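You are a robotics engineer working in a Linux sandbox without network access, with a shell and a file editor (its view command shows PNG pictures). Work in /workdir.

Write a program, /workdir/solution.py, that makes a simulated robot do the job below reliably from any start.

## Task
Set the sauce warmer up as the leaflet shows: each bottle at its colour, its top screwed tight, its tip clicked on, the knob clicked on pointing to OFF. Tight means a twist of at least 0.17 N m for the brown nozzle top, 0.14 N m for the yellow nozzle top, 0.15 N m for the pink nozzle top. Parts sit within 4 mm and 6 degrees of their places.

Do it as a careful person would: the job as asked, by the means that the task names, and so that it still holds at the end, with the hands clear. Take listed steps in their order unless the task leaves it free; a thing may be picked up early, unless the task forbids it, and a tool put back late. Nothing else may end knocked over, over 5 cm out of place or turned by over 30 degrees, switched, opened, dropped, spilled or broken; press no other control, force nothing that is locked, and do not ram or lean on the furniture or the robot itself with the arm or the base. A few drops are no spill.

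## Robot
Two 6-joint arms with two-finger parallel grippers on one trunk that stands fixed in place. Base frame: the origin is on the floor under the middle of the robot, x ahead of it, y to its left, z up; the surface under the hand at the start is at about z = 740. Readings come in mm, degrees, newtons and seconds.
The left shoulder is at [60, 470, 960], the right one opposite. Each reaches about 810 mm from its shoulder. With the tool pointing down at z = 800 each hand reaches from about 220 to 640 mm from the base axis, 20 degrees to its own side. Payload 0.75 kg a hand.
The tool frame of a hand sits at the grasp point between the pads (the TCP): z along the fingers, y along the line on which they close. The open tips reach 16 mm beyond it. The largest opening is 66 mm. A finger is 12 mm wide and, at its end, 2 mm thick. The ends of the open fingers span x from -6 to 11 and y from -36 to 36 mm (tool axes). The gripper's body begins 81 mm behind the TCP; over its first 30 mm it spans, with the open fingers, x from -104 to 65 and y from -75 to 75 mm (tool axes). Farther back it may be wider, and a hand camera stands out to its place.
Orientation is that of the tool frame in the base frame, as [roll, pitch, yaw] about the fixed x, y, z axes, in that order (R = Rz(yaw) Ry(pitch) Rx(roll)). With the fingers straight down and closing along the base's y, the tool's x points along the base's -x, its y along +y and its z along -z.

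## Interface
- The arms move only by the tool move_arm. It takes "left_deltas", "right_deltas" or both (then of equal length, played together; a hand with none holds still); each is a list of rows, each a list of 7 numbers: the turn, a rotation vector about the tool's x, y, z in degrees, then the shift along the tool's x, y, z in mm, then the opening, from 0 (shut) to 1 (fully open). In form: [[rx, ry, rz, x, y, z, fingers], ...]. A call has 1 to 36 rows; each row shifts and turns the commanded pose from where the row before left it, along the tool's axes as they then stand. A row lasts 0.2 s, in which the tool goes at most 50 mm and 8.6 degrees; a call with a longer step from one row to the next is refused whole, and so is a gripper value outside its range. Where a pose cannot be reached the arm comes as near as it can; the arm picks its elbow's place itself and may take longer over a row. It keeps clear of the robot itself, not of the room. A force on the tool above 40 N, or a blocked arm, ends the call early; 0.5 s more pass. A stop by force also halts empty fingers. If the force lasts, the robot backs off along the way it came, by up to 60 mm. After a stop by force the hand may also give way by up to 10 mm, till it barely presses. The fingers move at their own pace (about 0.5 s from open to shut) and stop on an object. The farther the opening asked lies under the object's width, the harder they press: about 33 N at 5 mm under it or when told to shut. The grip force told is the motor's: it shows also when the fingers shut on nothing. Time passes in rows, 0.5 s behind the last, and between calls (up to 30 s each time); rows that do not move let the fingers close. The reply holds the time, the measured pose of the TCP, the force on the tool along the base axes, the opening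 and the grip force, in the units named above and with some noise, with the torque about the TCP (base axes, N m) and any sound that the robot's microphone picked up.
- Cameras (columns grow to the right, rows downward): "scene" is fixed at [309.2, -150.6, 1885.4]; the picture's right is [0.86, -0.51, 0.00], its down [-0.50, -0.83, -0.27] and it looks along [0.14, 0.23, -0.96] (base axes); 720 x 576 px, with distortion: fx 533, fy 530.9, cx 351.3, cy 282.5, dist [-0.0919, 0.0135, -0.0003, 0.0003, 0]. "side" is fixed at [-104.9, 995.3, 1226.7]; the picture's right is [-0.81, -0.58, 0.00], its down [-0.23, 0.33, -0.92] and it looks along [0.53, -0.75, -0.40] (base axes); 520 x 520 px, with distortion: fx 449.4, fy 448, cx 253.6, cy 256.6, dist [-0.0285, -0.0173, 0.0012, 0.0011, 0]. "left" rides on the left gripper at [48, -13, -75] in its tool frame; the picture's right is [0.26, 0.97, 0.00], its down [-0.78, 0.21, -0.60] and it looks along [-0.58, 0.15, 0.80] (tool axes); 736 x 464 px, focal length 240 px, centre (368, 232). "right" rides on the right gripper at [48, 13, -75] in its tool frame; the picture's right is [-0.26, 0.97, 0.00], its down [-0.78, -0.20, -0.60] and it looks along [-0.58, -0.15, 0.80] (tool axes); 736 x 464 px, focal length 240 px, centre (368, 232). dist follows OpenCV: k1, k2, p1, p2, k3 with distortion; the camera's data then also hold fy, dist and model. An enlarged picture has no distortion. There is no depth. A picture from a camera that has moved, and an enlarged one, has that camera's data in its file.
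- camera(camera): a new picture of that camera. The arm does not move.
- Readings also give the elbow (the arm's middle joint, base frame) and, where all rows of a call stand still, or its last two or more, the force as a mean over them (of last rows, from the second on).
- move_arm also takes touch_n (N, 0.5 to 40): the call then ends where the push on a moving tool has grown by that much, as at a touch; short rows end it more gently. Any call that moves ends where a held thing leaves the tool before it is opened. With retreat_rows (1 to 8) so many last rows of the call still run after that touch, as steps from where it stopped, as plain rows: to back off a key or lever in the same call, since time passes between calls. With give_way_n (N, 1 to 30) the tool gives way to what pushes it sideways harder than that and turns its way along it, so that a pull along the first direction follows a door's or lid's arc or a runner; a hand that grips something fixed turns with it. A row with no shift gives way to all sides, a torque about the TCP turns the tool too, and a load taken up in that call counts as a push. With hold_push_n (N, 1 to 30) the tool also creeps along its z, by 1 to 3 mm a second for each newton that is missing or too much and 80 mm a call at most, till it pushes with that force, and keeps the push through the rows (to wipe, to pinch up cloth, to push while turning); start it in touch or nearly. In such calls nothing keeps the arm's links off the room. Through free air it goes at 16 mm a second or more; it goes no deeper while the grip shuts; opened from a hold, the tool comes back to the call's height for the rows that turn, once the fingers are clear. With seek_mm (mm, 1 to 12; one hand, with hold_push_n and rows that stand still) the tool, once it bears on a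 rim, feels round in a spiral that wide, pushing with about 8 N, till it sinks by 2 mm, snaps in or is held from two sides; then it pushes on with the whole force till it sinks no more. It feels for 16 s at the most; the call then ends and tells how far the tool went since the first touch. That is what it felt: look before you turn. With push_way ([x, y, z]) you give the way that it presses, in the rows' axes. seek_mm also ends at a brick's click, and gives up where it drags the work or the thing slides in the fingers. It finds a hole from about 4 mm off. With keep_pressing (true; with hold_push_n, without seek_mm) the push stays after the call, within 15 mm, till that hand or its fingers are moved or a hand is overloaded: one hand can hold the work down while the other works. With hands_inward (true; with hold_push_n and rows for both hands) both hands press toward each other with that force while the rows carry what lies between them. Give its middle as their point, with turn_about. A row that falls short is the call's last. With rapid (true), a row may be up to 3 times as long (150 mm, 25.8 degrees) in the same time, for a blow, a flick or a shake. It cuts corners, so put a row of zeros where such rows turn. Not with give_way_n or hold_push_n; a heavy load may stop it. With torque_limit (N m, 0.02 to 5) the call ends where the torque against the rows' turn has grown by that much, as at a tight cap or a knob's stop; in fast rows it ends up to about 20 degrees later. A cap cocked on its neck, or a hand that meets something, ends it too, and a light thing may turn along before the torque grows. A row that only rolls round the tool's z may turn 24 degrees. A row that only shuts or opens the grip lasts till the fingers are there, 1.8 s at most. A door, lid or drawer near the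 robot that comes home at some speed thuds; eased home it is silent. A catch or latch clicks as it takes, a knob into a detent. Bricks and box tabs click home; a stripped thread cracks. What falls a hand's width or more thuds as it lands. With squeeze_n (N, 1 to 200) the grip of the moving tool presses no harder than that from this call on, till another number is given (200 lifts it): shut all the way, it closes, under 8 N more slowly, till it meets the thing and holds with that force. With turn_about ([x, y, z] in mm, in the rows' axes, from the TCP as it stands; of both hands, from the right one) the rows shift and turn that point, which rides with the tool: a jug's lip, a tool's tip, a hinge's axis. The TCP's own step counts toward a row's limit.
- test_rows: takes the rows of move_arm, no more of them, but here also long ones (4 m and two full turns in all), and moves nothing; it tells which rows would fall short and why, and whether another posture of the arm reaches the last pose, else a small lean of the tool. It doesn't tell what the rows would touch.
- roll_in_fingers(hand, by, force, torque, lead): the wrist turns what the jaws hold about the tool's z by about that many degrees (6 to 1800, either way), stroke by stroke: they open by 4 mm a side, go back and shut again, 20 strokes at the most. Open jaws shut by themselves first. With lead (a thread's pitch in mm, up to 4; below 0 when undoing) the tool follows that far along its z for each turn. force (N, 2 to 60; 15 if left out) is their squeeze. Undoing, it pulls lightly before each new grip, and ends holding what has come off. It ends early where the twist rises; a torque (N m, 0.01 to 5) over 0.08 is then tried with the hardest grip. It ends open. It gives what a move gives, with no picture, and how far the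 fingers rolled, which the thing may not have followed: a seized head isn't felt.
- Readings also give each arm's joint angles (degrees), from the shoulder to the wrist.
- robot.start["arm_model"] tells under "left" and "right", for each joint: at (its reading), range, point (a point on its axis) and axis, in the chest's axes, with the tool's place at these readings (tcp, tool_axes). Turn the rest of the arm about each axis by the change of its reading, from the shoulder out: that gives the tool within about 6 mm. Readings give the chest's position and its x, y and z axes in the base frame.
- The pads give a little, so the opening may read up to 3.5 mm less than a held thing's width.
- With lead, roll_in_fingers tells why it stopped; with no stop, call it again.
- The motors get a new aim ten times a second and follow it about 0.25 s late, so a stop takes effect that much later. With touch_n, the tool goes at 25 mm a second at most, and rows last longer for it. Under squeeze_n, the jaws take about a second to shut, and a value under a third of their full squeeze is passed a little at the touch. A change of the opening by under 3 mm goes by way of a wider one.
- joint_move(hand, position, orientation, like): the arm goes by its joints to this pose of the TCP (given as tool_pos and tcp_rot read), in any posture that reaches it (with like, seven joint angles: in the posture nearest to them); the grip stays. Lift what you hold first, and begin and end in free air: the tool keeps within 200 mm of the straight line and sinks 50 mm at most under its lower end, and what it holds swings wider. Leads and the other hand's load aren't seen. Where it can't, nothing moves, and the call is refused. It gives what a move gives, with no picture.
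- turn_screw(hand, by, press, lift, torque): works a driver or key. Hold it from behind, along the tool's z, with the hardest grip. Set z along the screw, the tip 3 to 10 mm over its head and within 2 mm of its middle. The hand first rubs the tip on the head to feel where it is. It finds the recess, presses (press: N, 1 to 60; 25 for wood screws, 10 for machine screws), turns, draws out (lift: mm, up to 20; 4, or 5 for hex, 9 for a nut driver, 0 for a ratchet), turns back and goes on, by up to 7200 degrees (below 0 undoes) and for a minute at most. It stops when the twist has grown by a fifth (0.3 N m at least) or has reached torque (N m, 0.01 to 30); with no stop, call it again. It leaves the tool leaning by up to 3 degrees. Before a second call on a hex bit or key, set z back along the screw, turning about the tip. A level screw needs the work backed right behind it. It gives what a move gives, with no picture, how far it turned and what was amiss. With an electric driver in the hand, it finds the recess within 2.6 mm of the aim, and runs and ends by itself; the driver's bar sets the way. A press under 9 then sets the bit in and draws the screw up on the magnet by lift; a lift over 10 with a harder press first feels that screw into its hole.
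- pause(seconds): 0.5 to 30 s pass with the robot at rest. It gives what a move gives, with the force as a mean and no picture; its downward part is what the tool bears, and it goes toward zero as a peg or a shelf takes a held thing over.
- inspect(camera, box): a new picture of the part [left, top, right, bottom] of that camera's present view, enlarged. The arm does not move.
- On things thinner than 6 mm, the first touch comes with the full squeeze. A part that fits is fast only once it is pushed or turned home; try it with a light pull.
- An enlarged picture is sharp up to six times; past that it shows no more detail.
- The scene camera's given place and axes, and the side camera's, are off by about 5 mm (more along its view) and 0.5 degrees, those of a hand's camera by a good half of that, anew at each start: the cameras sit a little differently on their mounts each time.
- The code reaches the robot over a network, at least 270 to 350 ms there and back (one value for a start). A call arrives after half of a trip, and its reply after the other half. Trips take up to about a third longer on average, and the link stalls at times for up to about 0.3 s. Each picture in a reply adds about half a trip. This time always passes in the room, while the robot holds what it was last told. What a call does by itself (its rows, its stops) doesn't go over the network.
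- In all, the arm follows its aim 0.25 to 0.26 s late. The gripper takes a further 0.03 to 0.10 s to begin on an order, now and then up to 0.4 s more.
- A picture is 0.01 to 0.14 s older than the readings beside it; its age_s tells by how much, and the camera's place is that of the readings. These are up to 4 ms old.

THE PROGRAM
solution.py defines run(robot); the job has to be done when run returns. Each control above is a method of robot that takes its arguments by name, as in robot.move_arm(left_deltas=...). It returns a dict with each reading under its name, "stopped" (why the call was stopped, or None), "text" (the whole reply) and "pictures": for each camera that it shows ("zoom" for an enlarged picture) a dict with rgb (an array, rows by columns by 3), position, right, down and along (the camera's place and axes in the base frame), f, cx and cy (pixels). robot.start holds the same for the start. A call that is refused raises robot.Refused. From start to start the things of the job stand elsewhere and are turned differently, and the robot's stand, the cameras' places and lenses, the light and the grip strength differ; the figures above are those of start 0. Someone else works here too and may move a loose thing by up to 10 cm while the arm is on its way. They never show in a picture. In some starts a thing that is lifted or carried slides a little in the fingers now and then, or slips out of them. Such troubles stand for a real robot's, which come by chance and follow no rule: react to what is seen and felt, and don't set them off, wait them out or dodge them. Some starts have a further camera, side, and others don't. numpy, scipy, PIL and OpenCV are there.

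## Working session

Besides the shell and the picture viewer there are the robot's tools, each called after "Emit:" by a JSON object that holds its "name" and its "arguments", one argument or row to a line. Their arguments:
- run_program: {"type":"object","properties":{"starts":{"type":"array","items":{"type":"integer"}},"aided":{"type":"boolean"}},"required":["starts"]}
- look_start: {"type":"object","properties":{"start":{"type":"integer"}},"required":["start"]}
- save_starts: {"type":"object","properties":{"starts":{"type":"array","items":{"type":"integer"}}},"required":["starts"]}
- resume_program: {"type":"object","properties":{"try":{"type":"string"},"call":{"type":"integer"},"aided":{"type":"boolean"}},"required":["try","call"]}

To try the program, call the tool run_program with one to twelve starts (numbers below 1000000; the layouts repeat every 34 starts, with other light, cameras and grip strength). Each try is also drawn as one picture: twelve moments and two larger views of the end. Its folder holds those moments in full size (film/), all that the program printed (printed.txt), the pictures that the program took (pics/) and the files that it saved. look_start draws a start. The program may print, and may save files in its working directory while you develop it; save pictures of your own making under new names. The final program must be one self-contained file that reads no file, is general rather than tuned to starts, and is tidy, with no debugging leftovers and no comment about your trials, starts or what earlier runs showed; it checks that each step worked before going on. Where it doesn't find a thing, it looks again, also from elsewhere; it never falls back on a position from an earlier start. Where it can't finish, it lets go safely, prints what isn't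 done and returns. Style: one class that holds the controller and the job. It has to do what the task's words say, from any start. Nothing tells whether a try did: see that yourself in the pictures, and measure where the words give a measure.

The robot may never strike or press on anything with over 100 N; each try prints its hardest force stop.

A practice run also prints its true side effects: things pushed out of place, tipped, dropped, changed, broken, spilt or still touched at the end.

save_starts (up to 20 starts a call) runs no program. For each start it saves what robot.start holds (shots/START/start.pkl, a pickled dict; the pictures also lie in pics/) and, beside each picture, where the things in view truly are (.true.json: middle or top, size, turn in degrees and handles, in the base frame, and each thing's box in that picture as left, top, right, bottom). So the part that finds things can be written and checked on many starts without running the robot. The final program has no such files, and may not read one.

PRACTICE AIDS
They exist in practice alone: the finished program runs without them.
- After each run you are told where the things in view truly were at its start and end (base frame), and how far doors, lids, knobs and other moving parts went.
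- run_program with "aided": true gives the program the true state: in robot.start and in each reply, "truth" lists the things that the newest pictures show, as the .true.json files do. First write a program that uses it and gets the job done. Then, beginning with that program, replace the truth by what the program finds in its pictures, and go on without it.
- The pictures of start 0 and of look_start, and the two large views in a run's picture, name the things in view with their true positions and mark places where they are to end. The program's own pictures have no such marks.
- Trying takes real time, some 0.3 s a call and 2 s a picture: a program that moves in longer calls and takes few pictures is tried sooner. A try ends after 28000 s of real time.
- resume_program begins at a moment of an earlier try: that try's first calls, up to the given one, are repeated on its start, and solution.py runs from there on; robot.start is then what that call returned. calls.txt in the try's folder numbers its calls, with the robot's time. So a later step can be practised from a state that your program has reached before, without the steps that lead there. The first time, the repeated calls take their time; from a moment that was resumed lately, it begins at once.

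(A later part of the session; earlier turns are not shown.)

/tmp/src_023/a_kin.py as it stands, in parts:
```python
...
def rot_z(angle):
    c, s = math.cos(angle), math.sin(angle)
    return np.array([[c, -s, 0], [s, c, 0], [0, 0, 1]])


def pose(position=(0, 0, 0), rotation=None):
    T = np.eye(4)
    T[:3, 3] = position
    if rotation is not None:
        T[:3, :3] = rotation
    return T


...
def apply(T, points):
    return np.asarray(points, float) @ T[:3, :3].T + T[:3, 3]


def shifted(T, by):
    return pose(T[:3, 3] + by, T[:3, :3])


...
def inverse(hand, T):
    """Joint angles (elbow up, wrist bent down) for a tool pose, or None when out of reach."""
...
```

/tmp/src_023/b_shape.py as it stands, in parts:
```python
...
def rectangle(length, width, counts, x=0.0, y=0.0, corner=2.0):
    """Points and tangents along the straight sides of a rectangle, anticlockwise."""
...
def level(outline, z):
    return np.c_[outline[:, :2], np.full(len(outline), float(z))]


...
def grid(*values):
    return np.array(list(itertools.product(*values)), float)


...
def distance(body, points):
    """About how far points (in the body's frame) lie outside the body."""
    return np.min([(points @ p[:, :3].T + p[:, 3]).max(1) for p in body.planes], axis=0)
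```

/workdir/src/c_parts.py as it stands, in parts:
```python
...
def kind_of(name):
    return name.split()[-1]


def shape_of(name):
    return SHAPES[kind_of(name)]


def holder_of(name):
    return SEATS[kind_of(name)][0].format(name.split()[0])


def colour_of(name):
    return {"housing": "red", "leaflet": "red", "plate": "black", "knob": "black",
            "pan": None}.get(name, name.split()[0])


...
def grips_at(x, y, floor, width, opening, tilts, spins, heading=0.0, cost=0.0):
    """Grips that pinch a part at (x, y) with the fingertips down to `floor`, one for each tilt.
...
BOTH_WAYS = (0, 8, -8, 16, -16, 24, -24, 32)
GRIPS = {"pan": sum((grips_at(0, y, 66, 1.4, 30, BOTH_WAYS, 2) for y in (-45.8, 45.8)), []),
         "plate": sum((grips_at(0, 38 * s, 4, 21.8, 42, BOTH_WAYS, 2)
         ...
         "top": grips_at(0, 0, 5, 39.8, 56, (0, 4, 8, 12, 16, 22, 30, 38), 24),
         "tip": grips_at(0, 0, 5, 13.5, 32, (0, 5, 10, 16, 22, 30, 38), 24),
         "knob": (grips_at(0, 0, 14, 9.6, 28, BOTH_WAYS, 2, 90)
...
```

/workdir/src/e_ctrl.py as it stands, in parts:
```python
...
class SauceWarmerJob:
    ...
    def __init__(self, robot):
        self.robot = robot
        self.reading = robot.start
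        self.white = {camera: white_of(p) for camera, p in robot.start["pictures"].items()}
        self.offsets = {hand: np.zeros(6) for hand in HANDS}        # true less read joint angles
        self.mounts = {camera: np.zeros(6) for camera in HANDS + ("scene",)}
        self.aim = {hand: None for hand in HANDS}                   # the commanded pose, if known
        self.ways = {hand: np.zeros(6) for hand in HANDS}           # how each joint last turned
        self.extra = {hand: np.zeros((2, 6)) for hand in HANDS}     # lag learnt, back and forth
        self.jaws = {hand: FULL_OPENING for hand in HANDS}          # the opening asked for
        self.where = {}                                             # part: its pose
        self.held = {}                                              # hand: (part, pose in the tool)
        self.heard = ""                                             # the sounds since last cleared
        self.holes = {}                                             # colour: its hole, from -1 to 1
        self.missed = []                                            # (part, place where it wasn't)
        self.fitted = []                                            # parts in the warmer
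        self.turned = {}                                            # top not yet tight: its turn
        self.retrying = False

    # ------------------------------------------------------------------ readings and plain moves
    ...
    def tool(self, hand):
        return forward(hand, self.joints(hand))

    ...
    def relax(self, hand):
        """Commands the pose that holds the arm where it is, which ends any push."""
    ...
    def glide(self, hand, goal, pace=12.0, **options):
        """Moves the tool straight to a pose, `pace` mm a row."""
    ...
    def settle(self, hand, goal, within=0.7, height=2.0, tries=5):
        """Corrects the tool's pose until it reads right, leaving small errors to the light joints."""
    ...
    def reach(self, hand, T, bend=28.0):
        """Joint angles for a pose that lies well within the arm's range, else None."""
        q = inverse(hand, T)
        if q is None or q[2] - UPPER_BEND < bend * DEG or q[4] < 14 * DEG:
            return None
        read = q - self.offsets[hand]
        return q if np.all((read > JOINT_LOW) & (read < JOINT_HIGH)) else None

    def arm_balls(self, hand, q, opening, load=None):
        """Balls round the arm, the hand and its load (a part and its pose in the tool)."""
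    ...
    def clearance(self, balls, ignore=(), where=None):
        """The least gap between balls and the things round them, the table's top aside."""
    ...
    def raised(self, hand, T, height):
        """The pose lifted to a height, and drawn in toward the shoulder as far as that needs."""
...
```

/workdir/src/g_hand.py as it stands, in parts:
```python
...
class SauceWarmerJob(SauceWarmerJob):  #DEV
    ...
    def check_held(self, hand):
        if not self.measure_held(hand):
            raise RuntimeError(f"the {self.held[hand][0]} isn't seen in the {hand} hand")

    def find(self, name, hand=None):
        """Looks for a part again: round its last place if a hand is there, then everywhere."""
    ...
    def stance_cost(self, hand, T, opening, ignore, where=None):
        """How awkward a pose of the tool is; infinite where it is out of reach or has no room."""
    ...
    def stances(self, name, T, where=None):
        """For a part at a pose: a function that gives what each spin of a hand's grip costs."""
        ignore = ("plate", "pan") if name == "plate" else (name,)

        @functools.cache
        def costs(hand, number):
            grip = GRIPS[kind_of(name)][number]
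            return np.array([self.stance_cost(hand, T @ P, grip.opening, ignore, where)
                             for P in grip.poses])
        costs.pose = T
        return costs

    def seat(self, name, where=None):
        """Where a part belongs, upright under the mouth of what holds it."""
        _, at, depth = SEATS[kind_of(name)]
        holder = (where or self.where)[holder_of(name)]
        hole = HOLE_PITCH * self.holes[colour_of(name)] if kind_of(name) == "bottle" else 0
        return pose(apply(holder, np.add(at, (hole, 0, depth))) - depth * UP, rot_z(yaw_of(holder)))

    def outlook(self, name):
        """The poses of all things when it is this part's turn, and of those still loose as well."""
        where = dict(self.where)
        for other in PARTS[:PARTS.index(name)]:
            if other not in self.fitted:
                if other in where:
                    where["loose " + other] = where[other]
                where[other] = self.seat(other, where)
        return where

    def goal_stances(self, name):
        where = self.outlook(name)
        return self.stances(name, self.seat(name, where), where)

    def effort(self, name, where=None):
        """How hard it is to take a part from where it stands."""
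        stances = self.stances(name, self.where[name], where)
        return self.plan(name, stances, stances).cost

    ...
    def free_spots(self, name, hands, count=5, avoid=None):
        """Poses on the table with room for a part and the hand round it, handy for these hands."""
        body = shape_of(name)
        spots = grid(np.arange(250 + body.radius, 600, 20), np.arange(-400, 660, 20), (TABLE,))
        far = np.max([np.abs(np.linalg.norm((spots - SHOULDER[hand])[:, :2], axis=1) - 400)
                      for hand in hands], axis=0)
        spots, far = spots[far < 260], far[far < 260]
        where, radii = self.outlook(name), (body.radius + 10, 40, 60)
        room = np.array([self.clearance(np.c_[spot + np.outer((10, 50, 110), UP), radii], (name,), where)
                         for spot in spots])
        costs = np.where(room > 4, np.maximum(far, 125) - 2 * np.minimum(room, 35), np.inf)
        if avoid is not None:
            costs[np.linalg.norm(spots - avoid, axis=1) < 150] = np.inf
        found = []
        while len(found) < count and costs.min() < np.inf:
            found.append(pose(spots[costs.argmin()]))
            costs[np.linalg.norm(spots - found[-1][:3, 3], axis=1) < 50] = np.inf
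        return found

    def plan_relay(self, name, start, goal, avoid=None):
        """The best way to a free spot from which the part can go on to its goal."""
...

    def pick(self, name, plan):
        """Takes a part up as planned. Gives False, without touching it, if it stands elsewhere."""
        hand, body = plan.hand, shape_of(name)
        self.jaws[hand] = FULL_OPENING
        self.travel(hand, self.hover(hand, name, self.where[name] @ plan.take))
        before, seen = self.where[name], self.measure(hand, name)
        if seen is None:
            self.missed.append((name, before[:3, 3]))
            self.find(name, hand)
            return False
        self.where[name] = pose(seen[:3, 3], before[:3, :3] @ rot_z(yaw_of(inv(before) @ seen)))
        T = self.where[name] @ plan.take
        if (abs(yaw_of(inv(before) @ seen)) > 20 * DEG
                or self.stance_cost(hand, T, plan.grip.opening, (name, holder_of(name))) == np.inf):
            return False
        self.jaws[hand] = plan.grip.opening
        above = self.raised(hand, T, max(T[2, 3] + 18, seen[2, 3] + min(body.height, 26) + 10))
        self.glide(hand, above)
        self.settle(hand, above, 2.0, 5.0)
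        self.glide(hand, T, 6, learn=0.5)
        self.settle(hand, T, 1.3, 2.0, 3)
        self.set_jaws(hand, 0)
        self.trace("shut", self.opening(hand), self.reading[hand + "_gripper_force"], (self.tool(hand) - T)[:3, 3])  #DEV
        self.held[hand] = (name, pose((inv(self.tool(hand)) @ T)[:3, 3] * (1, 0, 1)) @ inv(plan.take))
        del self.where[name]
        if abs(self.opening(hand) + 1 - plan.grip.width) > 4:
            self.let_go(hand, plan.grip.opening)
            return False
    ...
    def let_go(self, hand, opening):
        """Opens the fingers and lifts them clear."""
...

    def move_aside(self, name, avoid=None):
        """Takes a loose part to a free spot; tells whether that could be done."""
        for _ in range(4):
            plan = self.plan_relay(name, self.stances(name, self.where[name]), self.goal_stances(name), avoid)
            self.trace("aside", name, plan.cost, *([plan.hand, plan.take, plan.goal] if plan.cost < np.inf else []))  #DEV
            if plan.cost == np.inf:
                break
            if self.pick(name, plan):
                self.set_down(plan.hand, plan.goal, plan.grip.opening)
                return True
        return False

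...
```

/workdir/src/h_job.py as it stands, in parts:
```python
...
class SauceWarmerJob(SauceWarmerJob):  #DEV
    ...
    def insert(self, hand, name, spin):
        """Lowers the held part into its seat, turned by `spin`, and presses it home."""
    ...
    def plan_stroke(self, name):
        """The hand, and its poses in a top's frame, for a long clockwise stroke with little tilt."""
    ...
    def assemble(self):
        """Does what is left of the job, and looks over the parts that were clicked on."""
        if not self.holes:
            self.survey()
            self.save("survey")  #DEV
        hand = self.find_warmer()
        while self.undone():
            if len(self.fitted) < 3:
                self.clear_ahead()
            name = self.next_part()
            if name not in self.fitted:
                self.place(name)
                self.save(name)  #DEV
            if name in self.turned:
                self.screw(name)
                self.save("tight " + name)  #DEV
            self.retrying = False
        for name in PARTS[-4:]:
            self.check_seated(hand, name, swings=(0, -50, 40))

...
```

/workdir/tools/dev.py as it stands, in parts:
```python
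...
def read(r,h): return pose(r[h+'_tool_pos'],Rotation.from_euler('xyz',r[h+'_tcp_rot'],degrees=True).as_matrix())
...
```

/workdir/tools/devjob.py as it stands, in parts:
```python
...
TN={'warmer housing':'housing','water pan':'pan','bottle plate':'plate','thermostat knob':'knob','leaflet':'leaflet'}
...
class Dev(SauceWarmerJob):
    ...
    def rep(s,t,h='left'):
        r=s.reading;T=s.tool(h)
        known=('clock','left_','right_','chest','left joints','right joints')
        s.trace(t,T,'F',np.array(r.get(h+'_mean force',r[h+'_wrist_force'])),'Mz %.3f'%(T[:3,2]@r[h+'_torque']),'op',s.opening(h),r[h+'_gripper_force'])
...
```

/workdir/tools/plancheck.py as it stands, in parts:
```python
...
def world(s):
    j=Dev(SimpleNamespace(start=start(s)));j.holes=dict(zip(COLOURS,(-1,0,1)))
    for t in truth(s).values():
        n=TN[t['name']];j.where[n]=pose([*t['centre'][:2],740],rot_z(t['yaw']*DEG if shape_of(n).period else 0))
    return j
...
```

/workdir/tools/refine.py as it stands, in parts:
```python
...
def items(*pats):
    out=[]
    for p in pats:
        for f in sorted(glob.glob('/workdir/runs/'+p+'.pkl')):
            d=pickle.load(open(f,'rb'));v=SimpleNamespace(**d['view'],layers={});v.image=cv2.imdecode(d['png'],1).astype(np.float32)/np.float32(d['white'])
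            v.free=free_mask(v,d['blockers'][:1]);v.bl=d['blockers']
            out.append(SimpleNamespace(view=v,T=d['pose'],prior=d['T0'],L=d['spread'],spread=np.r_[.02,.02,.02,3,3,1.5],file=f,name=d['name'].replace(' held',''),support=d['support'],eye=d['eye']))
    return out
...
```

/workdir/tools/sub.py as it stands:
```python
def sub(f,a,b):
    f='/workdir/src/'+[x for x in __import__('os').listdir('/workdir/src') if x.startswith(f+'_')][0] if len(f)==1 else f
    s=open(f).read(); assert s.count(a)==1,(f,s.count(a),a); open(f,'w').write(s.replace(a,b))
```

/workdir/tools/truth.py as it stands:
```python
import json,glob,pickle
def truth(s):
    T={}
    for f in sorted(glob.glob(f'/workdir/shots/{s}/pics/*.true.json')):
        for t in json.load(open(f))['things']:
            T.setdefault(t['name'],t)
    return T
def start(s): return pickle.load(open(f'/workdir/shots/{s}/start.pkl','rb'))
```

```bash
cd /workdir && cat > /tmp/t6.py <<'EOF'
import sys; sys.path.insert(0,'/workdir/tools')
from plancheck import *
GRIPS['tip']=grips_at(0,0,5,13.5,32,(0,5,10,16,22,27,32,38),24)
for s,ns in ((8,['brown tip']),(10,['pink tip']),(11,['pink tip']),(18,['pink tip']),(31,['brown tip','pink tip'])):
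    j=world(s);H=j.where['housing']
    print(s,{k:tuple(int(v) for v in apply(inv(H),T[:3,3])[:2]) for k,T in j.where.items() if np.all(np.abs(apply(inv(H),T[:3,3])[:2])<(230+shape_of(k).radius,180))})
    for n in ns:
      for d in ((0,-1),(-.7,-.7),(-1,0)):
        out=[]
        for m in (20,30,40,50,60,80,100,120):
            W={k:j.where[k] for k in('housing','leaflet') if k in j.where};W['housing']=H@pose([d[0]*m,d[1]*m,0])
            out.append('%d:%.0f'%(m,j.effort(n,W)))
        print('   ',n,d,*out)
EOF
python3 /tmp/t6.py; cat tools/boxfit.py | head -20; ls view | head -80 | tr '\n' ' '
```

```text
8 {'housing': (0, 0), 'plate': (-294, -156), 'yellow bottle': (205, 77), 'brown top': (138, -169), 'brown tip': (48, 105), 'yellow tip': (194, -134)}
    brown tip (0, -1) 20:inf 30:inf 40:inf 50:inf 60:inf 80:8 100:5 120:5
    brown tip (-0.7, -0.7) 20:inf 30:inf 40:inf 50:inf 60:inf 80:inf 100:9 120:7
    brown tip (-1, 0) 20:inf 30:inf 40:inf 50:inf 60:inf 80:inf 100:inf 120:inf
10 {'housing': (0, 0), 'pan': (-331, 66), 'plate': (-304, -122), 'yellow bottle': (233, 59), 'brown top': (121, -153), 'pink tip': (1, 122), 'knob': (193, -94)}
    pink tip (0, -1) 20:inf 30:inf 40:inf 50:10 60:8 80:5 100:5 120:5
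    pink tip (-0.7, -0.7) 20:inf 30:inf 40:inf 50:inf 60:inf 80:8 100:6 120:5
    pink tip (-1, 0) 20:inf 30:inf 40:inf 50:inf 60:inf 80:inf 100:inf 120:inf
11 {'housing': (0, 0), 'pink bottle': (215, 48), 'brown top': (171, -127), 'brown tip': (226, -10), 'pink tip': (60, 114), 'knob': (91, -177)}
    pink tip (0, -1) 20:inf 30:inf 40:inf 50:16 60:8 80:5 100:4 120:4
    pink tip (-0.7, -0.7) 20:inf 30:inf 40:inf 50:inf 60:inf 80:9 100:6 120:4
    pink tip (-1, 0) 20:inf 30:inf 40:inf 50:inf 60:inf 80:inf 100:inf 120:inf
18 {'housing': (0, 0), 'plate': (-315, -114), 'yellow bottle': (245, 49), 'brown top': (142, -125), 'brown tip': (58, -111), 'yellow tip': (206, -86), 'pink tip': (136, 95), 'knob': (44, -170)}
    pink tip (0, -1) 20:inf 30:inf 40:8 50:8 60:8 80:7 100:5 120:4
    pink tip (-0.7, -0.7) 20:inf 30:inf 40:8 50:7 60:6 80:5 100:4 120:4
    pink tip (-1, 0) 20:inf 30:12 40:8 50:6 60:5 80:4 100:4 120:4
31 {'housing': (0, 0), 'yellow bottle': (216, 101), 'brown top': (141, -153), 'brown tip': (31, 95), 'yellow top': (223, -52), 'pink tip': (131, 108), 'knob': (28, -158)}
    brown tip (0, -1) 20:inf 30:inf 40:15 50:14 60:8 80:6 100:4 120:3
    brown tip (-0.7, -0.7) 20:inf 30:inf 40:inf 50:15 60:14 80:8 100:8 120:5
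    brown tip (-1, 0) 20:inf 30:inf 40:inf 50:inf 60:inf 80:inf 100:inf 120:inf
    pink tip (0, -1) 20:inf 30:9 40:8 50:8 60:8 80:6 100:4 120:4
    pink tip (-0.7, -0.7) 20:inf 30:9 40:7 50:6 60:6 80:5 100:4 120:4
    pink tip (-1, 0) 20:inf 30:12 40:8 50:6 60:5 80:4 100:4 120:4
import sys; sys.path.insert(0,'/workdir/tools')
from truth import *
import numpy as np
from scipy.spatial.transform import Rotation as Rot
from scipy.optimize import least_squares
def rev(prof):
    a=np.linspace(0,2*np.pi,48)
    return np.vstack([np.c_[r*np.cos(a),r*np.sin(a),a*0+z] for r,z in prof])
def bx(x,y,z0,z1): return np.array([[i*x/2,j*y/2,z] for i in(-1,1) for j in(-1,1) for z in(z0,z1)])
M={'top':rev([(20,0),(20,15),(3,42)]),'cap':rev([(7,0),(7,15.5),(5,19)]),'bottle':rev([(26,1),(26,122),(16.5,149)]),
'knob':np.vstack([rev([(17,0),(17,10)]),bx(10,30,14,26)]),'housing':bx(310,132,0,84),'pan':bx(221,91,0,84),'plate':bx(232,98,8,13)}
def proj(p,X,e=np.zeros(6)):
    R=Rot.from_rotvec(e[:3]).as_matrix()@np.c_[p['right'],p['down'],p['along']]
    X=(np.atleast_2d(X)-p['position']-e[3:])@R
    x=X[:,0]/X[:,2];y=X[:,1]/X[:,2]
    if 'dist' in p:
        k1,k2,p1,p2,k3=p['dist'];r=x*x+y*y;g=1+k1*r+k2*r*r+k3*r**3
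        x,y=x*g+2*p1*x*y+p2*(r+2*x*x),y*g+p1*(r+2*y*y)+2*p2*x*y
    return np.c_[p['f']*x+p['cx'],p.get('fy',p['f'])*y+p['cy']]
def fit(p,things):
a.png b.png bundle.pkl c.png lv.pkl m.png 
```

```bash
cd /workdir && cat > /tmp/e4.py <<'EOF'
import sys; sys.path.insert(0,'/workdir/tools')
from sub import sub
sub('c','''GRIPS = {"pan":''','''GRIPS = {"housing": sum((grips_at(x, -53.7, 62, 24, 46, BOTH_WAYS, 1, heading, abs(x - 10) / 15)
                         for x in (10, -20) for heading in (0, 180)), []),
         "pan":''')
sub('c','grips_at(0, 0, 5, 13.5, 32, (0, 5, 10, 16, 22, 30, 38), 24)','grips_at(0, 0, 5, 13.8, 30, (0, 5, 10, 16, 22, 27, 32, 38), 24)')
sub('e','''        self.retrying = False
''','''        self.home = None                                            # the warmer's place, while aside
        self.retrying = False
''')
sub('g','''        where = dict(self.where)
        for other in PARTS[:''','''        where = dict(self.where)
        if self.home is not None:
            where["aside housing"], where["housing"] = where["housing"], self.home
        for other in PARTS[:''')
sub('g','''    def pick(self, name, plan):
        """Takes a part up as planned. Gives False, without touching it, if it stands elsewhere."""''','''    def grasp(self, name, plan):
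        """Grips a part as planned. Gives False, with empty fingers, if it stands elsewhere."""''')
sub('g','''                or self.stance_cost(hand, T, plan.grip.opening, (name, holder_of(name))) == np.inf):''',
'''                or self.stance_cost(hand, T, plan.grip.opening, gripped_with(name)) == np.inf):''')
sub('g','''        ignore = ("plate", "pan") if name == "plate" else (name,)

''','')
sub('g','grip.opening, ignore, where)\n','grip.opening, gripped_with(name), where)\n')
sub('h','grip.opening, (name, holder_of(name)))','grip.opening, gripped_with(name))')
sub('c','''def colour_of(name):''','''def gripped_with(name):
    """The part, and what the fingers may come close to when they hold it in its place."""
    return (name, holder_of(name)) if kind_of(name) in ("plate", "top") else (name,)


def colour_of(name):''')
sub('g','''            return False
        self.glide(hand, self.raised(hand, T, T[2, 3] + 20), 6)
        self.check_held(hand)
        return True
''','''            return False
        return True

    def pick(self, name, plan):
        if not self.grasp(name, plan):
            return False
        T = self.tool(plan.hand)
        self.glide(plan.hand, self.raised(plan.hand, T, T[2, 3] + 20), 6)
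        self.check_held(plan.hand)
        return True
''')
sub('g','axis=1) < 150] = np.inf','axis=1) < 200] = np.inf')
g=open('/workdir/src/g_hand.py').read()
g=g[:g.index('    def move_aside(')]+'''    # ------------------------------------------------------------------ getting at the parts
    def loose(self):
        return [name for name in PARTS if name in self.where and name not in self.fitted]

    def standing(self):
        """The poses of the things that aren't loose parts."""
        return {name: T for name, T in self.where.items() if name not in self.loose()}

    def move_aside(self, name, avoid=None):
        """Takes a loose part to a free spot, well away from the point `avoid`."""
        for _ in range(4):
            start = self.stances(name, self.where[name])
            plan = self.plan_relay(name, start, self.goal_stances(name), avoid)
            self.trace("aside", name, plan.cost, *([plan.hand, plan.take, plan.goal] if plan.cost < np.inf else []))  #DEV
            if plan.cost == np.inf:
                break
            if self.pick(name, plan):
                self.set_down(plan.hand, plan.goal, plan.grip.opening)
                return True
        return False

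    def make_room(self, name):
        """Moves aside the loose parts that keep the hands from this one, the nearest first."""
        for _ in range(4):
            free = self.stances(name, self.where[name], self.standing())
            plan = self.plan(name, free, free)
            if self.effort(name) <= plan.cost + 8:
                return
            q = inverse(plan.hand, self.where[name] @ plan.take)
            balls = self.arm_balls(plan.hand, q, plan.grip.opening)
            gaps = sorted((self.clearance(balls, where={other: self.where[other]}), other)
                          for other in self.loose() if other != name)
            if not any(self.move_aside(other, self.where[name][:3, 3]) for gap, other in gaps if gap < 40):
                return

    def plan_slide(self, trapped):
        """The nearest pose of the warmer that lets a hand at these parts, and what is in its way."""
        best = (np.inf, None, [])
        for shift in sorted(grid(np.arange(-60, 31, 15), np.arange(-120, 31, 10), (0,)), key=np.linalg.norm):
            T = self.where["housing"] @ pose(shift)
            in_way = [name for name in self.loose() if shape_of(name).radius < 30 and distance(
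                SHAPES["housing"], apply(inv(T) @ self.where[name], shape_of(name).edges[:, :3])).min() < 8]
            cost = np.linalg.norm(shift) + 50 * len(in_way)
            skin = np.c_[apply(T, level(rectangle(312, 132, (30, 14)), 8)), np.zeros(88)]
            if (cost < best[0] and self.clearance(skin, ["housing"] + in_way) > 7
                    and all(self.effort(name, {**self.standing(), "housing": T}) < 8.5 for name in trapped)):
                cost += sum(50 * (self.effort(name, {**self.where, "housing": T}) > 12) for name in trapped)
                best = min(best, (cost, T, in_way), key=lambda option: option[0])
        return best[1:]

    def slide_warmer(self, goal):
        """Draws the empty housing over the table by its wall."""
        for _ in range(4):
            miss = apply(self.where["housing"], SHAPES["housing"].corners) - apply(goal, SHAPES["housing"].corners)
            self.trace("slide", self.where["housing"], goal)  #DEV
            if np.abs(miss).max() < 10:
                return
            plan = self.plan("housing", *(self.stances("housing", T) for T in (self.where["housing"], goal)))
            if plan.cost == np.inf:
                raise RuntimeError("no hand can slide the warmer")
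            if self.grasp("housing", plan):
                self.glide(plan.hand, goal @ plan.take, 4, learn=0.5)
                self.rep("slid", plan.hand)  #DEV
                self.settle(plan.hand, goal @ plan.take, 3, 6, 2)
                self.relax(plan.hand)
                self.let_go(plan.hand, plan.grip.opening)
                self.find_warmer()

    def clear_ahead(self):
        """Moves aside the parts that the filled warmer would put out of reach. For those that even
        the empty one does, it is slid aside and back."""
        trapped = [name for name in self.loose() if not self.fitted
                   and self.effort(name, self.standing()) > 12 > self.effort(name, {name: None})]
        goal, in_way = self.plan_slide(trapped) if trapped else (None, [])
        if goal is not None:
            for name in in_way:
                self.move_aside(name, apply(goal, (60, 0, 0)))
            self.home = self.where["housing"] if self.home is None else self.home
            self.slide_warmer(goal)
        for name in self.loose():
            where = {other: T for other, T in self.outlook(name).items()
                     if not other.startswith("loose") and other not in PARTS[PARTS.index(name):]}
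            later = self.effort(name, where)
            if later > 9 and self.effort(name, self.standing()) < later - 3:
                self.make_room(name)
                self.move_aside(name)
        if self.home is not None:
            self.slide_warmer(self.home)
            self.home = None

    def fetch(self, name):
        """Takes a part in a grip that serves to fit it, by way of a free spot where that helps."""
        relayed = False
        for _ in range(8):
            if name not in self.where:
                self.find(name)
            self.make_room(name)
            start, goal = self.stances(name, self.where[name]), self.stances(name, self.seat(name))
            plan = self.plan(name, start, goal)
            plan.final = True
            if plan.cost > (30 if relayed else 7):
                plan = min(plan, self.plan_relay(name, start, goal), key=lambda p: p.cost - 2 * p.final)
            self.trace("plan", name, plan.cost, *([plan.hand, plan.final, plan.take, plan.goal] if plan.cost < np.inf else []))  #DEV
            if plan.cost == np.inf:
                raise RuntimeError(f"no hand can get at the {name} or its place")
            if self.pick(name, plan):
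                if plan.final:
                    return plan
                self.set_down(plan.hand, plan.goal, plan.grip.opening)
                relayed = True
        raise RuntimeError(f"the {name} could not be picked up")
'''
open('/workdir/src/g_hand.py','w').write(g)
sub('h','if len(self.fitted) < 3:\n','if len(self.fitted) in (0, 2):\n')
EOF
python3 /tmp/e4.py; cat > tools/plancheck.py <<'EOF'
import sys; sys.path.insert(0,'/workdir/tools')
from devjob import *
from truth import truth,start
tl=lambda P:round(math.acos(min(1,-P[2,2]))/DEG)
tag=lambda n:n[0]+kind_of(n)[:2]
class Paper(Dev):
    """the job's planning alone"""
    def trace(s,*a): pass
    def save(s,*a): pass
    def pick(s,n,p): s.out.append('%s%s%s%d/%.0f'%('' if p.final else '>',tag(n)+':' if not p.final else '',p.hand[0],tl(p.take),p.cost));s.cur=n;return True
    def set_down(s,h,spot,o): s.where[s.cur]=spot
    def slide_warmer(s,g): s.out.append('SLIDE%s'%(inv(s.where['housing'])@g)[:2,3].round());s.where['housing']=g
    def find_warmer(s): return 'left'
    def check_seated(s,*a,**k): pass
    def place(s,n):
        if n in s.where: s.fetch(n)
        else: s.out.append(tag(n)+'?')
        s.where[n]=s.seat(n);s.fitted.append(n)
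        if kind_of(n)=='top':
            h,st=s.plan_stroke(n);s.out[-1]+='(%d,%d)'%(tl(st[0]),(len(st)-1)*7.5) if tl(st[0]) or len(st)<41 else '';s.where[n]=shifted(s.where[n],-6*UP)
def world(s,C=Paper):
    j=C(SimpleNamespace(start=start(s)));j.holes=dict(zip(COLOURS,(-1,0,1)));j.out=[]
    for t in truth(s).values():
        n=TN[t['name']];j.where[n]=pose([*t['centre'][:2],740],rot_z(t['yaw']*DEG if shape_of(n).period else 0))
    return j
if __name__=='__main__':
  for s in map(int,sys.argv[1:]):
    j=world(s);t=time.time()
    try: j.assemble()
    except RuntimeError as e: j.out.append('FAIL '+str(e))
    print(s,*j.out,'%.0fs'%(time.time()-t),flush=True)
EOF
python3 tools/plancheck.py $(seq 0 16) > /tmp/o1 & python3 tools/plancheck.py $(seq 17 33) >/tmp/o2; wait; cat /tmp/o1 /tmp/o2
```

```text
0 l0/5 l0/1 >bbo:r20/5 l0/1 l40/7 >pbo:r0/2 l0/1 >bto:r8/3 l0/1 l8/2 >pto:r0/2 l0/1 l0/2 >yti:r0/2 l0/2 l5/2 >kkn:l0/10 l24/8 15s
1 l0/5 l0/1 >bbo:r6/3 l0/1 l40/6 >pbo:r20/5 l0/1 l12/3 l30/4 >pto:r0/1 l0/1 >bti:r32/6 l0/2 l10/3 l0/2 l24/8 13s
2 l0/5 l0/1 >bbo:r6/2 l0/1 l30/6 r50/8 l0/1 >yto:r0/2 l0/1 l30/5(8,135) >bti:r0/2 l0/2 >yti:r0/2 l0/2 l10/3 r32/8 13s
3 l0/4 l0/1 >bbo:r30/5 l0/1 >ybo:r6/3 l0/1 r30/6 >bto:r0/2 l0/1 >yto:r0/2 l0/1 r38/6(12,135) >bti:r38/9 l0/2 >yti:r0/2 l0/2 l16/3 r16/8 15s
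4 l0/5 l0/1 >bbo:r30/6 l0/1 r40/6 >ybo:r40/6 l0/1 l0/1 >yto:r0/2 l0/1 >pto:r0/3 l12/2(12,135) >bti:r0/2 l0/2 >yti:r0/3 l5/2 >pti:r0/4 l16/3 l24/9 16s
5 l0/5 l0/1 >bbo:r20/5 l0/1 >ybo:r20/5 l0/1 r30/4 l0/1 >yto:r0/3 l0/1 r30/5 l32/6 >yti:r0/3 l0/2 l5/3 r16/8 16s
6 l0/5 l0/1 >bbo:r6/3 l0/1 >ybo:r0/2 l0/1 >pbo:r0/3 l12/3 l38/7 >yto:r0/2 l4/1 >pto:r0/3 l16/3(16,105) >bti:r5/3 l0/2 >yti:r16/5 l5/2 l16/4 r32/8 13s
7 l0/5 l0/1 >bbo:r40/8 l0/1 l30/5 r40/7 >bto:r4/2 l0/1 >yto:r4/3 l8/2(4,165) r38/7(22,105) >bti:r0/3 l0/2 >yti:r10/4 l10/2 r38/7 r24/10 11s
8 >bto:l4/2 SLIDE[  0. -80.] >bti:l32/9 SLIDE[ 0. 80.] l0/5 l0/1 >bbo:r0/2 l0/1 r40/7 r30/4 l0/1 >yto:r0/3 l0/2 r30/6(16,90) l0/1 l22/4 l38/6 r16/7 11s
9 l0/5 l0/1 >bbo:r30/6 l0/1 l12/3 >pbo:r12/4 l0/1 l0/1 l22/4 >pto:r0/2 l0/1 l0/2 l0/1 >pti:r22/5 l0/2 l24/9 10s
10 >bto:l8/3 SLIDE[  0. -60.] >pti:l27/11 SLIDE[-0. 60.] l0/5 l0/1 >bbo:r0/2 l0/1 r30/5 r20/4 l0/1 r38/7(8,135) r16/4(30,105) >bti:r0/2 l0/2 >yti:r0/4 l10/3 l22/4 r24/8 9s
11 SLIDE[-15. -60.] >pti:l22/9 SLIDE[15. 60.] l16/7 l0/1 >bbo:r0/2 l0/1 >ybo:r50/10 l0/1 l40/8 l0/1 l8/2 >pto:r22/5 l8/2 >bti:r22/5 l0/1 l38/6 l10/3 l24/8 10s
12 l0/5 l0/1 >bbo:r30/7 l0/1 l30/6 >pbo:r12/3 l0/1 l0/4 l22/4 l38/6 l0/2 >yti:r0/2 l0/2 l0/2 l8/9 15s
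13 l0/5 l0/1 >bbo:r30/5 l0/1 >ybo:r60/10 l0/1 >pbo:r40/9 l6/2 l30/4 >yto:r4/2 l0/1 >pto:r0/3 l12/2(8,105) >bti:r0/2 l0/1 l16/3 l10/3 l24/11 10s
14 l0/5 l0/1 >bbo:r30/7 l0/1 >ybo:r30/5 l0/1 >pbo:r6/3 l12/2 l12/2 l30/5 >pto:r0/3 l12/2(12,105) l5/2 l5/3 l16/3 l24/11 12s
15 l0/5 l0/1 >bbo:r20/4 l0/1 >ybo:r40/9 l6/2 >pbo:r20/5 l12/3 >bto:r30/6 l4/1 >yto:r0/3 l8/2(4,165) >pto:r0/4 l16/3(16,105) >bti:r0/3 l0/2 >yti:r0/3 l10/3 l16/3 l24/9 15s
16 l0/4 l0/1 >bbo:r6/2 l0/1 l30/5 >pbo:r20/4 l0/1 l16/3 l38/7 >pto:r0/2 l4/1 l16/3 >yti:r22/5 l0/1 >pti:r32/7 l5/2 l24/8 11s
17 l0/5 l0/1 l40/6 >pbo:r6/3 l0/1 >bbo:r40/6 l0/1 l16/3 l4/1 >pto:r0/2 l4/1 >bti:r0/2 l0/2 l38/5 l0/2 >kkn:r0/9 l24/7 13s
18 SLIDE[-30. -20.] >ybo:r6/2 >pti:r38/13 SLIDE[30. 20.] l0/5 l0/1 >bbo:r0/4 l12/3 l0/1 r40/5 l8/2 >yto:r0/2 l0/1 r30/6(12,135) l10/3 l38/7 l27/4 r16/7 15s
19 l0/5 l0/1 >bbo:r30/6 l6/2 l40/6 >pbo:r0/2 l0/1 l8/2(4,105) >yto:r0/2 l4/1 >pto:r0/2 l4/1 l16/4 >yti:r0/2 l0/2 >pti:r0/3 l0/2 l16/7 11s
20 l0/5 l0/1 >bbo:r0/2 l0/1 l40/7 >pbo:r30/6 l6/2 l0/1 l22/4 >pto:r0/2 l8/2(4,180) l38/6 >yti:r10/4 l5/2 l22/4 l24/9 8s
21 l0/5 l0/1 >bbo:r20/4 l0/1 l30/6 >pbo:r20/5 l0/1 l0/1 l22/4 >pto:r0/2 l0/1 l0/3 l10/3 >pti:r0/2 l0/1 l24/8 13s
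22 l0/5 l0/1 >bbo:r12/4 l0/1 l40/7 >pbo:r12/3 l0/1 l0/1 l38/6 >pto:r0/2 l0/1 l0/2 l16/3 >pti:r0/3 l5/2 l24/9 8s
23 l0/6 l0/1 >bbo:r0/2 l0/1 >ybo:r6/3 l0/1 r40/5 l30/6 l12/3 r38/6(12,135) >yti:r22/6 l10/3 l16/4 bti? r16/9 13s
24 >ybo:l30/5 >yti:l0/6 l0/5 l0/1 >bbo:r40/6 l0/1 l0/1 >pbo:r20/4 l0/1 l16/3 l22/4 >pto:r0/3 l0/1 l38/5 l0/2 l0/3 l16/10 14s
25 l16/6 l0/1 >bbo:r0/3 l12/3 l40/7 >pbo:r20/4 l0/1 l0/1 l12/2 >pto:r0/2 l8/2 l0/2 >yti:r0/2 l0/2 >pti:r0/3 l5/2 l24/8 11s
26 l8/6 l0/1 >bbo:r30/7 l0/1 l40/7 >pbo:r20/4 l0/1 >bto:r16/4 l0/1 l8/2 >pto:r0/2 l0/1 l32/5 >yti:r0/3 l5/2 l32/5 l24/10 14s
27 l0/4 l0/1 >bbo:r20/4 l0/1 l12/2 >pbo:r30/6 l0/1 l38/5 >yto:r0/2 l0/1 >pto:r0/2 l0/1 l32/5 l5/2 >pti:r16/5 l0/2 l24/8 14s
28 l0/4 l0/1 >bbo:r0/2 l0/1 >ybo:r0/2 l0/1 r40/5 l38/5 >yto:r0/2 l0/1 r38/6(16,120) >bti:r0/3 l0/2 l5/2 r32/6 r16/7 12s
29 l0/5 l0/1 >bbo:r30/6 l0/1 l30/5 >pbo:r20/4 l0/1 l8/3 l22/5 >pto:r0/2 l0/1 >bti:r0/2 l0/2 >yti:r0/2 l0/2 l0/2 l24/11 17s
30 l8/6 l0/1 >bbo:r0/2 l0/1 >ybo:r20/5 l6/2 >pbo:r0/4 l12/4 l38/6 >yto:r0/3 l12/2(12,135) >pto:r0/4 l22/4(22,90) >bti:r32/7 l5/2 l16/3 >pti:r27/7 l22/4 r38/11 12s
31 SLIDE[-30. -60.] >bti:l16/7 >ybo:r12/4 >pti:r32/12 SLIDE[30. 60.] l0/4 l0/1 >bbo:r20/5 l0/1 l0/1 r30/5 l4/2 >yto:r0/2 l0/1 r30/6(12,105) l0/1 l38/6 l22/4 >kkn:l0/9 r16/7 18s
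32 l0/5 l0/1 >bbo:r6/3 l0/2 l40/8 >pbo:r50/9 l0/2 l12/3 l38/6 l38/5 l0/1 >yti:r16/4 l0/2 l5/2 l24/8 8s
33 l0/5 l0/1 >bbo:r12/3 l0/1 >ybo:r12/3 l0/1 >pbo:r6/4 l12/2 l38/7 >yto:r0/2 l0/1 >pto:r0/4 l12/3(8,105) >bti:r0/2 l0/2 l27/6 l16/4 >kkn:r0/10 l24/8 17s
```

Emit:
{"name": "run_program", "arguments": {
  "starts": [8,7,2,30,5,12],
  "aided": true
}}

```text
start 8: the program ran to its end; ended at 2570 s after 1136 calls; force stops 18, the hardest at 40 N; side effects: none; picture: runs/024_start8/film.png
truly, at the start (base frame, mm): warmer housing middle [479.0, 76.0, 788.0], turned -93.0 degrees; water pan middle [541.0, 451.0, 782.0], turned -89.0 degrees; bottle plate middle [338.0, 378.0, 757.0], turned -57.0 degrees; brown squeeze bottle middle [566.0, -348.0, 814.0], turned 30.0 degrees; yellow squeeze bottle middle [546.0, -133.0, 814.0], turned -87.0 degrees; pink squeeze bottle middle [603.0, -222.0, 814.0], turned -75.0 degrees; brown nozzle top middle [303.0, -53.0, 761.0], turned -27.0 degrees; brown tip cap middle [582.0, 22.0, 749.0], turned -143.0 degrees; yellow nozzle top middle [443.0, -215.0, 761.0], turned 101.0 degrees; yellow tip cap middle [335.0, -111.0, 749.0], turned 79.0 degrees; pink nozzle top middle [336.0, -289.0, 761.0], turned 150.0 degrees; pink tip cap middle [311.0, -198.0, 749.0], turned -51.0 degrees; thermostat knob middle [276.0, 49.0, 753.0], turned -18.0 degrees; leaflet middle [717.0, 107.0, 873.0], turned -91.0 degrees
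truly, at the end (base frame, mm): warmer housing middle [478.0, 76.0, 788.0], turned -92.0 degrees; water pan middle [485.0, 107.0, 802.0], turned -93.0 degrees; bottle plate middle [484.0, 106.0, 851.0], turned -93.0 degrees; brown squeeze bottle middle [488.0, 178.0, 838.0], turned 178.0 degrees; yellow squeeze bottle middle [485.0, 107.0, 838.0], turned -10.0 degrees; pink squeeze bottle middle [482.0, 36.0, 838.0], turned 96.0 degrees; brown nozzle top middle [488.0, 178.0, 921.0], turned 168.0 degrees; brown tip cap middle [582.0, 22.0, 749.0], turned -143.0 degrees; yellow nozzle top middle [485.0, 107.0, 921.0], turned -137.0 degrees; yellow tip cap middle [335.0, -111.0, 749.0], turned 79.0 degrees; pink nozzle top middle [482.0, 36.0, 921.0], turned -133.0 degrees; pink tip cap middle [311.0, -198.0, 749.0], turned -51.0 degrees; thermostat knob middle [276.0, 49.0, 753.0], turned -18.0 degrees
Trouble: the brown top doesn't get tight.
Trouble: the pink top doesn't get tight.
Trouble: the pink top doesn't get tight.
Trouble: the pink top doesn't get tight.
Trouble: the pink top doesn't get tight.
Not done: the pink top isn't tight.
Not done: the brown tip isn't fitted.
Not done: the yellow tip isn't fitted.
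Not done: the pink tip isn't fitted.
Not done: the knob isn't fitted.
fitted 8 real 2603 cpu 64

start 7: the program ran to its end; ended at 2594 s after 1134 calls; force stops 13, the hardest at 40 N; side effects: none; picture: runs/024_start7/film.png
truly, at the start (base frame, mm): warmer housing middle [511.0, 100.0, 788.0], turned -88.0 degrees; water pan middle [533.0, 427.0, 782.0], turned -98.0 degrees; bottle plate middle [322.0, 352.0, 757.0], turned -73.0 degrees; brown squeeze bottle middle [727.0, -245.0, 814.0], turned -160.0 degrees; yellow squeeze bottle middle [381.0, -102.0, 814.0], turned 5.0 degrees; pink squeeze bottle middle [617.0, -216.0, 814.0], turned -154.0 degrees; brown nozzle top middle [508.0, -154.0, 761.0], turned -94.0 degrees; brown tip cap middle [380.0, -330.0, 749.0], turned -22.0 degrees; yellow nozzle top middle [371.0, -230.0, 761.0], turned 136.0 degrees; yellow tip cap middle [606.0, -299.0, 749.0], turned -85.0 degrees; pink nozzle top middle [531.0, -221.0, 761.0], turned -76.0 degrees; pink tip cap middle [578.0, -120.0, 749.0], turned 52.0 degrees; thermostat knob middle [332.0, -30.0, 753.0], turned 74.0 degrees; leaflet middle [711.0, 83.0, 873.0], turned -90.0 degrees
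truly, at the end (base frame, mm): warmer housing middle [511.0, 100.0, 788.0], turned -88.0 degrees; water pan middle [514.0, 133.0, 802.0], turned 92.0 degrees; bottle plate middle [514.0, 134.0, 851.0], turned -88.0 degrees; brown squeeze bottle middle [512.0, 204.0, 838.0], turned 176.0 degrees; yellow squeeze bottle middle [514.0, 133.0, 839.0], turned 126.0 degrees; pink squeeze bottle middle [516.0, 64.0, 838.0], turned 153.0 degrees; brown nozzle top middle [512.0, 204.0, 921.0], turned 123.0 degrees; brown tip cap middle [380.0, -330.0, 749.0], turned -22.0 degrees; yellow nozzle top middle [514.0, 133.0, 921.0], turned -118.0 degrees; yellow tip cap middle [606.0, -299.0, 749.0], turned -85.0 degrees; pink nozzle top middle [516.0, 64.0, 921.0], turned -121.0 degrees; pink tip cap middle [578.0, -120.0, 749.0], turned 52.0 degrees; thermostat knob middle [332.0, -30.0, 753.0], turned 74.0 degrees
Trouble: the brown top doesn't get tight.
Trouble: the pink top doesn't get tight.
Trouble: the pink top doesn't get tight.
Trouble: the pink top doesn't get tight.
Trouble: the pink top doesn't get tight.
Not done: the pink top isn't tight.
Not done: the brown tip isn't fitted.
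Not done: the yellow tip isn't fitted.
Not done: the pink tip isn't fitted.
Not done: the knob isn't fitted.
fitted 8 real 2472 cpu 62

start 2: the program ran to its end; ended at 1502 s after 686 calls; force stops 3, the hardest at 40 N; side effects: none; picture: runs/024_start2/film.png
truly, at the start (base frame, mm): warmer housing middle [503.0, 149.0, 788.0], turned -89.0 degrees; water pan middle [620.0, 504.0, 782.0], turned 10.0 degrees; bottle plate middle [377.0, 462.0, 757.0], turned -120.0 degrees; brown squeeze bottle middle [469.0, -367.0, 814.0], turned -119.0 degrees; yellow squeeze bottle middle [496.0, -59.0, 814.0], turned 151.0 degrees; pink squeeze bottle middle [692.0, -157.0, 814.0], turned 136.0 degrees; brown nozzle top middle [291.0, -45.0, 761.0], turned -87.0 degrees; brown tip cap middle [496.0, -251.0, 749.0], turned -54.0 degrees; yellow nozzle top middle [497.0, -186.0, 761.0], turned -96.0 degrees; yellow tip cap middle [401.0, -249.0, 749.0], turned -172.0 degrees; pink nozzle top middle [308.0, -175.0, 761.0], turned 139.0 degrees; pink tip cap middle [348.0, -29.0, 749.0], turned 154.0 degrees; thermostat knob middle [365.0, 47.0, 753.0], turned -80.0 degrees; leaflet middle [703.0, 159.0, 873.0], turned -94.0 degrees
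truly, at the end (base frame, mm): warmer housing middle [503.0, 149.0, 788.0], turned -90.0 degrees; water pan middle [506.0, 182.0, 802.0], turned -90.0 degrees; bottle plate middle [505.0, 183.0, 851.0], turned -90.0 degrees; brown squeeze bottle middle [505.0, 253.0, 838.0], turned 15.0 degrees; yellow squeeze bottle middle [505.0, 182.0, 838.0], turned 13.0 degrees; pink squeeze bottle middle [506.0, 113.0, 838.0], turned 168.0 degrees; brown nozzle top middle [505.0, 253.0, 921.0], turned -21.0 degrees; brown tip cap middle [505.0, 253.0, 942.0], turned -54.0 degrees; yellow nozzle top middle [505.0, 182.0, 921.0], turned -55.0 degrees; yellow tip cap middle [505.0, 182.0, 942.0], turned 173.0 degrees; pink nozzle top middle [506.0, 113.0, 921.0], turned -129.0 degrees; pink tip cap middle [506.0, 113.0, 942.0], turned 154.0 degrees; thermostat knob middle [508.0, 30.0, 840.0], turned -90.0 degrees
fitted 12 real 1527 cpu 71

start 30: the program ran to its end; ended at 2784 s after 1206 calls; force stops 21, the hardest at 40 N; side effects: none; picture: runs/024_start30/film.png
truly, at the start (base frame, mm): warmer housing middle [563.0, 154.0, 788.0], turned -88.0 degrees; water pan middle [677.0, 488.0, 782.0], turned 45.0 degrees; bottle plate middle [339.0, 436.0, 757.0], turned -98.0 degrees; brown squeeze bottle middle [607.0, -379.0, 814.0], turned -154.0 degrees; yellow squeeze bottle middle [567.0, -112.0, 814.0], turned 55.0 degrees; pink squeeze bottle middle [543.0, -246.0, 814.0], turned 164.0 degrees; brown nozzle top middle [471.0, -84.0, 761.0], turned -89.0 degrees; brown tip cap middle [560.0, -34.0, 749.0], turned 21.0 degrees; yellow nozzle top middle [495.0, -170.0, 761.0], turned -90.0 degrees; yellow tip cap middle [335.0, -86.0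, 749.0], turned 150.0 degrees; pink nozzle top middle [394.0, -191.0, 761.0], turned -169.0 degrees; pink tip cap middle [628.0, -130.0, 749.0], turned -15.0 degrees; thermostat knob middle [420.0, -19.0, 753.0], turned -64.0 degrees
truly, at the end (base frame, mm): warmer housing middle [563.0, 154.0, 788.0], turned -88.0 degrees; water pan middle [566.0, 187.0, 802.0], turned 92.0 degrees; bottle plate middle [565.0, 188.0, 851.0], turned -88.0 degrees; brown squeeze bottle middle [564.0, 258.0, 838.0], turned -30.0 degrees; yellow squeeze bottle middle [565.0, 187.0, 838.0], turned 17.0 degrees; pink squeeze bottle middle [567.0, 116.0, 838.0], turned 113.0 degrees; brown nozzle top middle [564.0, 258.0, 921.0], turned 26.0 degrees; brown tip cap middle [564.0, 258.0, 942.0], turned 72.0 degrees; yellow nozzle top middle [565.0, 187.0, 921.0], turned -112.0 degrees; yellow tip cap middle [565.0, 187.0, 942.0], turned -178.0 degrees; pink nozzle top middle [567.0, 116.0, 921.0], turned 161.0 degrees; pink tip cap middle [567.0, 116.0, 942.0], turned 31.0 degrees; thermostat knob middle [571.0, 35.0, 840.0], turned -91.0 degrees
Trouble: the brown top doesn't get tight.
Trouble: the brown top doesn't get tight.
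Trouble: the yellow top doesn't get tight.
Trouble: the yellow top doesn't get tight.
fitted 12 real 2634 cpu 77

start 5: the program ran to its end; ended at 2164 s after 896 calls; force stops 10, the hardest at 43 N; side effects: none; picture: runs/024_start5/film.png
truly, at the start (base frame, mm): warmer housing middle [437.0, 103.0, 788.0], turned -98.0 degrees; water pan middle [596.0, 457.0, 782.0], turned -45.0 degrees; bottle plate middle [407.0, 450.0, 757.0], turned -86.0 degrees; brown squeeze bottle middle [560.0, -301.0, 814.0], turned 57.0 degrees; yellow squeeze bottle middle [465.0, -111.0, 814.0], turned -116.0 degrees; pink squeeze bottle middle [553.0, -210.0, 814.0], turned 99.0 degrees; brown nozzle top middle [270.0, -3.0, 761.0], turned -58.0 degrees; brown tip cap middle [308.0, -181.0, 749.0], turned -63.0 degrees; yellow nozzle top middle [403.0, -248.0, 761.0], turned -85.0 degrees; yellow tip cap middle [418.0, -421.0, 749.0], turned -120.0 degrees; pink nozzle top middle [375.0, -176.0, 761.0], turned 99.0 degrees; pink tip cap middle [303.0, 69.0, 749.0], turned 120.0 degrees; thermostat knob middle [288.0, -72.0, 753.0], turned 172.0 degrees; leaflet middle [664.0, 83.0, 873.0], turned -93.0 degrees
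truly, at the end (base frame, mm): warmer housing middle [437.0, 103.0, 788.0], turned -98.0 degrees; water pan middle [446.0, 134.0, 802.0], turned -98.0 degrees; bottle plate middle [446.0, 134.0, 851.0], turned -97.0 degrees; brown squeeze bottle middle [454.0, 205.0, 838.0], turned -128.0 degrees; yellow squeeze bottle middle [446.0, 135.0, 838.0], turned -88.0 degrees; pink squeeze bottle middle [436.0, 63.0, 838.0], turned -129.0 degrees; brown nozzle top middle [454.0, 205.0, 921.0], turned 103.0 degrees; brown tip cap middle [454.0, 205.0, 942.0], turned -24.0 degrees; yellow nozzle top middle [446.0, 135.0, 922.0], turned -110.0 degrees; yellow tip cap middle [446.0, 135.0, 943.0], turned 9.0 degrees; pink nozzle top middle [436.0, 63.0, 921.0], turned -139.0 degrees; pink tip cap middle [436.0, 63.0, 942.0], turned 112.0 degrees; thermostat knob middle [426.0, -16.0, 840.0], turned -98.0 degrees
Trouble: the left arm was stopped in row 8 (left hand): the held thing left the tool; the commanded pose is now the measured one.
Trouble: the brown top doesn't get tight.
Trouble: the brown top doesn't get tight.
fitted 12 real 2164 cpu 78

start 12: the program ran to its end; ended at 1180 s after 638 calls; force stops 0; side effects: none; picture: runs/024_start12/film.png
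truly, at the start (base frame, mm): warmer housing middle [455.0, 212.0, 788.0], turned -95.0 degrees; water pan middle [536.0, 514.0, 782.0], turned -93.0 degrees; bottle plate middle [373.0, 554.0, 757.0], turned -83.0 degrees; brown squeeze bottle middle [715.0, -243.0, 814.0], turned -31.0 degrees; yellow squeeze bottle middle [535.0, -16.0, 814.0], turned -53.0 degrees; pink squeeze bottle middle [576.0, -161.0, 814.0], turned 178.0 degrees; brown nozzle top middle [408.0, 9.0, 761.0], turned -106.0 degrees; brown tip cap middle [259.0, 55.0, 749.0], turned 93.0 degrees; yellow nozzle top middle [388.0, -101.0, 761.0], turned -36.0 degrees; yellow tip cap middle [509.0, -245.0, 749.0], turned 177.0 degrees; pink nozzle top middle [364.0, -167.0, 761.0], turned 171.0 degrees; pink tip cap middle [318.0, 240.0, 749.0], turned -43.0 degrees; thermostat knob middle [276.0, 135.0, 753.0], turned 73.0 degrees; leaflet middle [713.0, 200.0, 873.0], turned -91.0 degrees
truly, at the end (base frame, mm): warmer housing middle [456.0, 212.0, 788.0], turned -95.0 degrees; water pan middle [582.0, 639.0, 782.0], turned 134.0 degrees; bottle plate middle [373.0, 554.0, 757.0], turned -83.0 degrees; brown squeeze bottle middle [715.0, -243.0, 814.0], turned -31.0 degrees; yellow squeeze bottle middle [535.0, -16.0, 814.0], turned -53.0 degrees; pink squeeze bottle middle [576.0, -161.0, 814.0], turned 178.0 degrees; brown nozzle top middle [408.0, 9.0, 761.0], turned -106.0 degrees; brown tip cap middle [259.0, 55.0, 749.0], turned 93.0 degrees; yellow nozzle top middle [388.0, -101.0, 761.0], turned -36.0 degrees; yellow tip cap middle [509.0, -245.0, 749.0], turned 177.0 degrees; pink nozzle top middle [364.0, -167.0, 761.0], turned 171.0 degrees; pink tip cap middle [318.0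, 240.0, 749.0], turned -43.0 degrees; thermostat knob middle [276.0, 135.0, 753.0], turned 73.0 degrees
Trouble: the pan doesn't go in.
Trouble: the pan doesn't go in.
Trouble: the pan doesn't go in.
Trouble: the pan doesn't go in.
Not done: the pan isn't fitted.
Not done: the plate isn't fitted.
Not done: the brown bottle isn't fitted.
Not done: the yellow bottle isn't fitted.
Not done: the pink bottle isn't fitted.
Not done: the brown top isn't fitted.
Not done: the yellow top isn't fitted.
Not done: the pink top isn't fitted.
Not done: the brown tip isn't fitted.
Not done: the yellow tip isn't fitted.
Not done: the pink tip isn't fitted.
Not done: the knob isn't fitted.
fitted 0 real 1385 cpu 81
```

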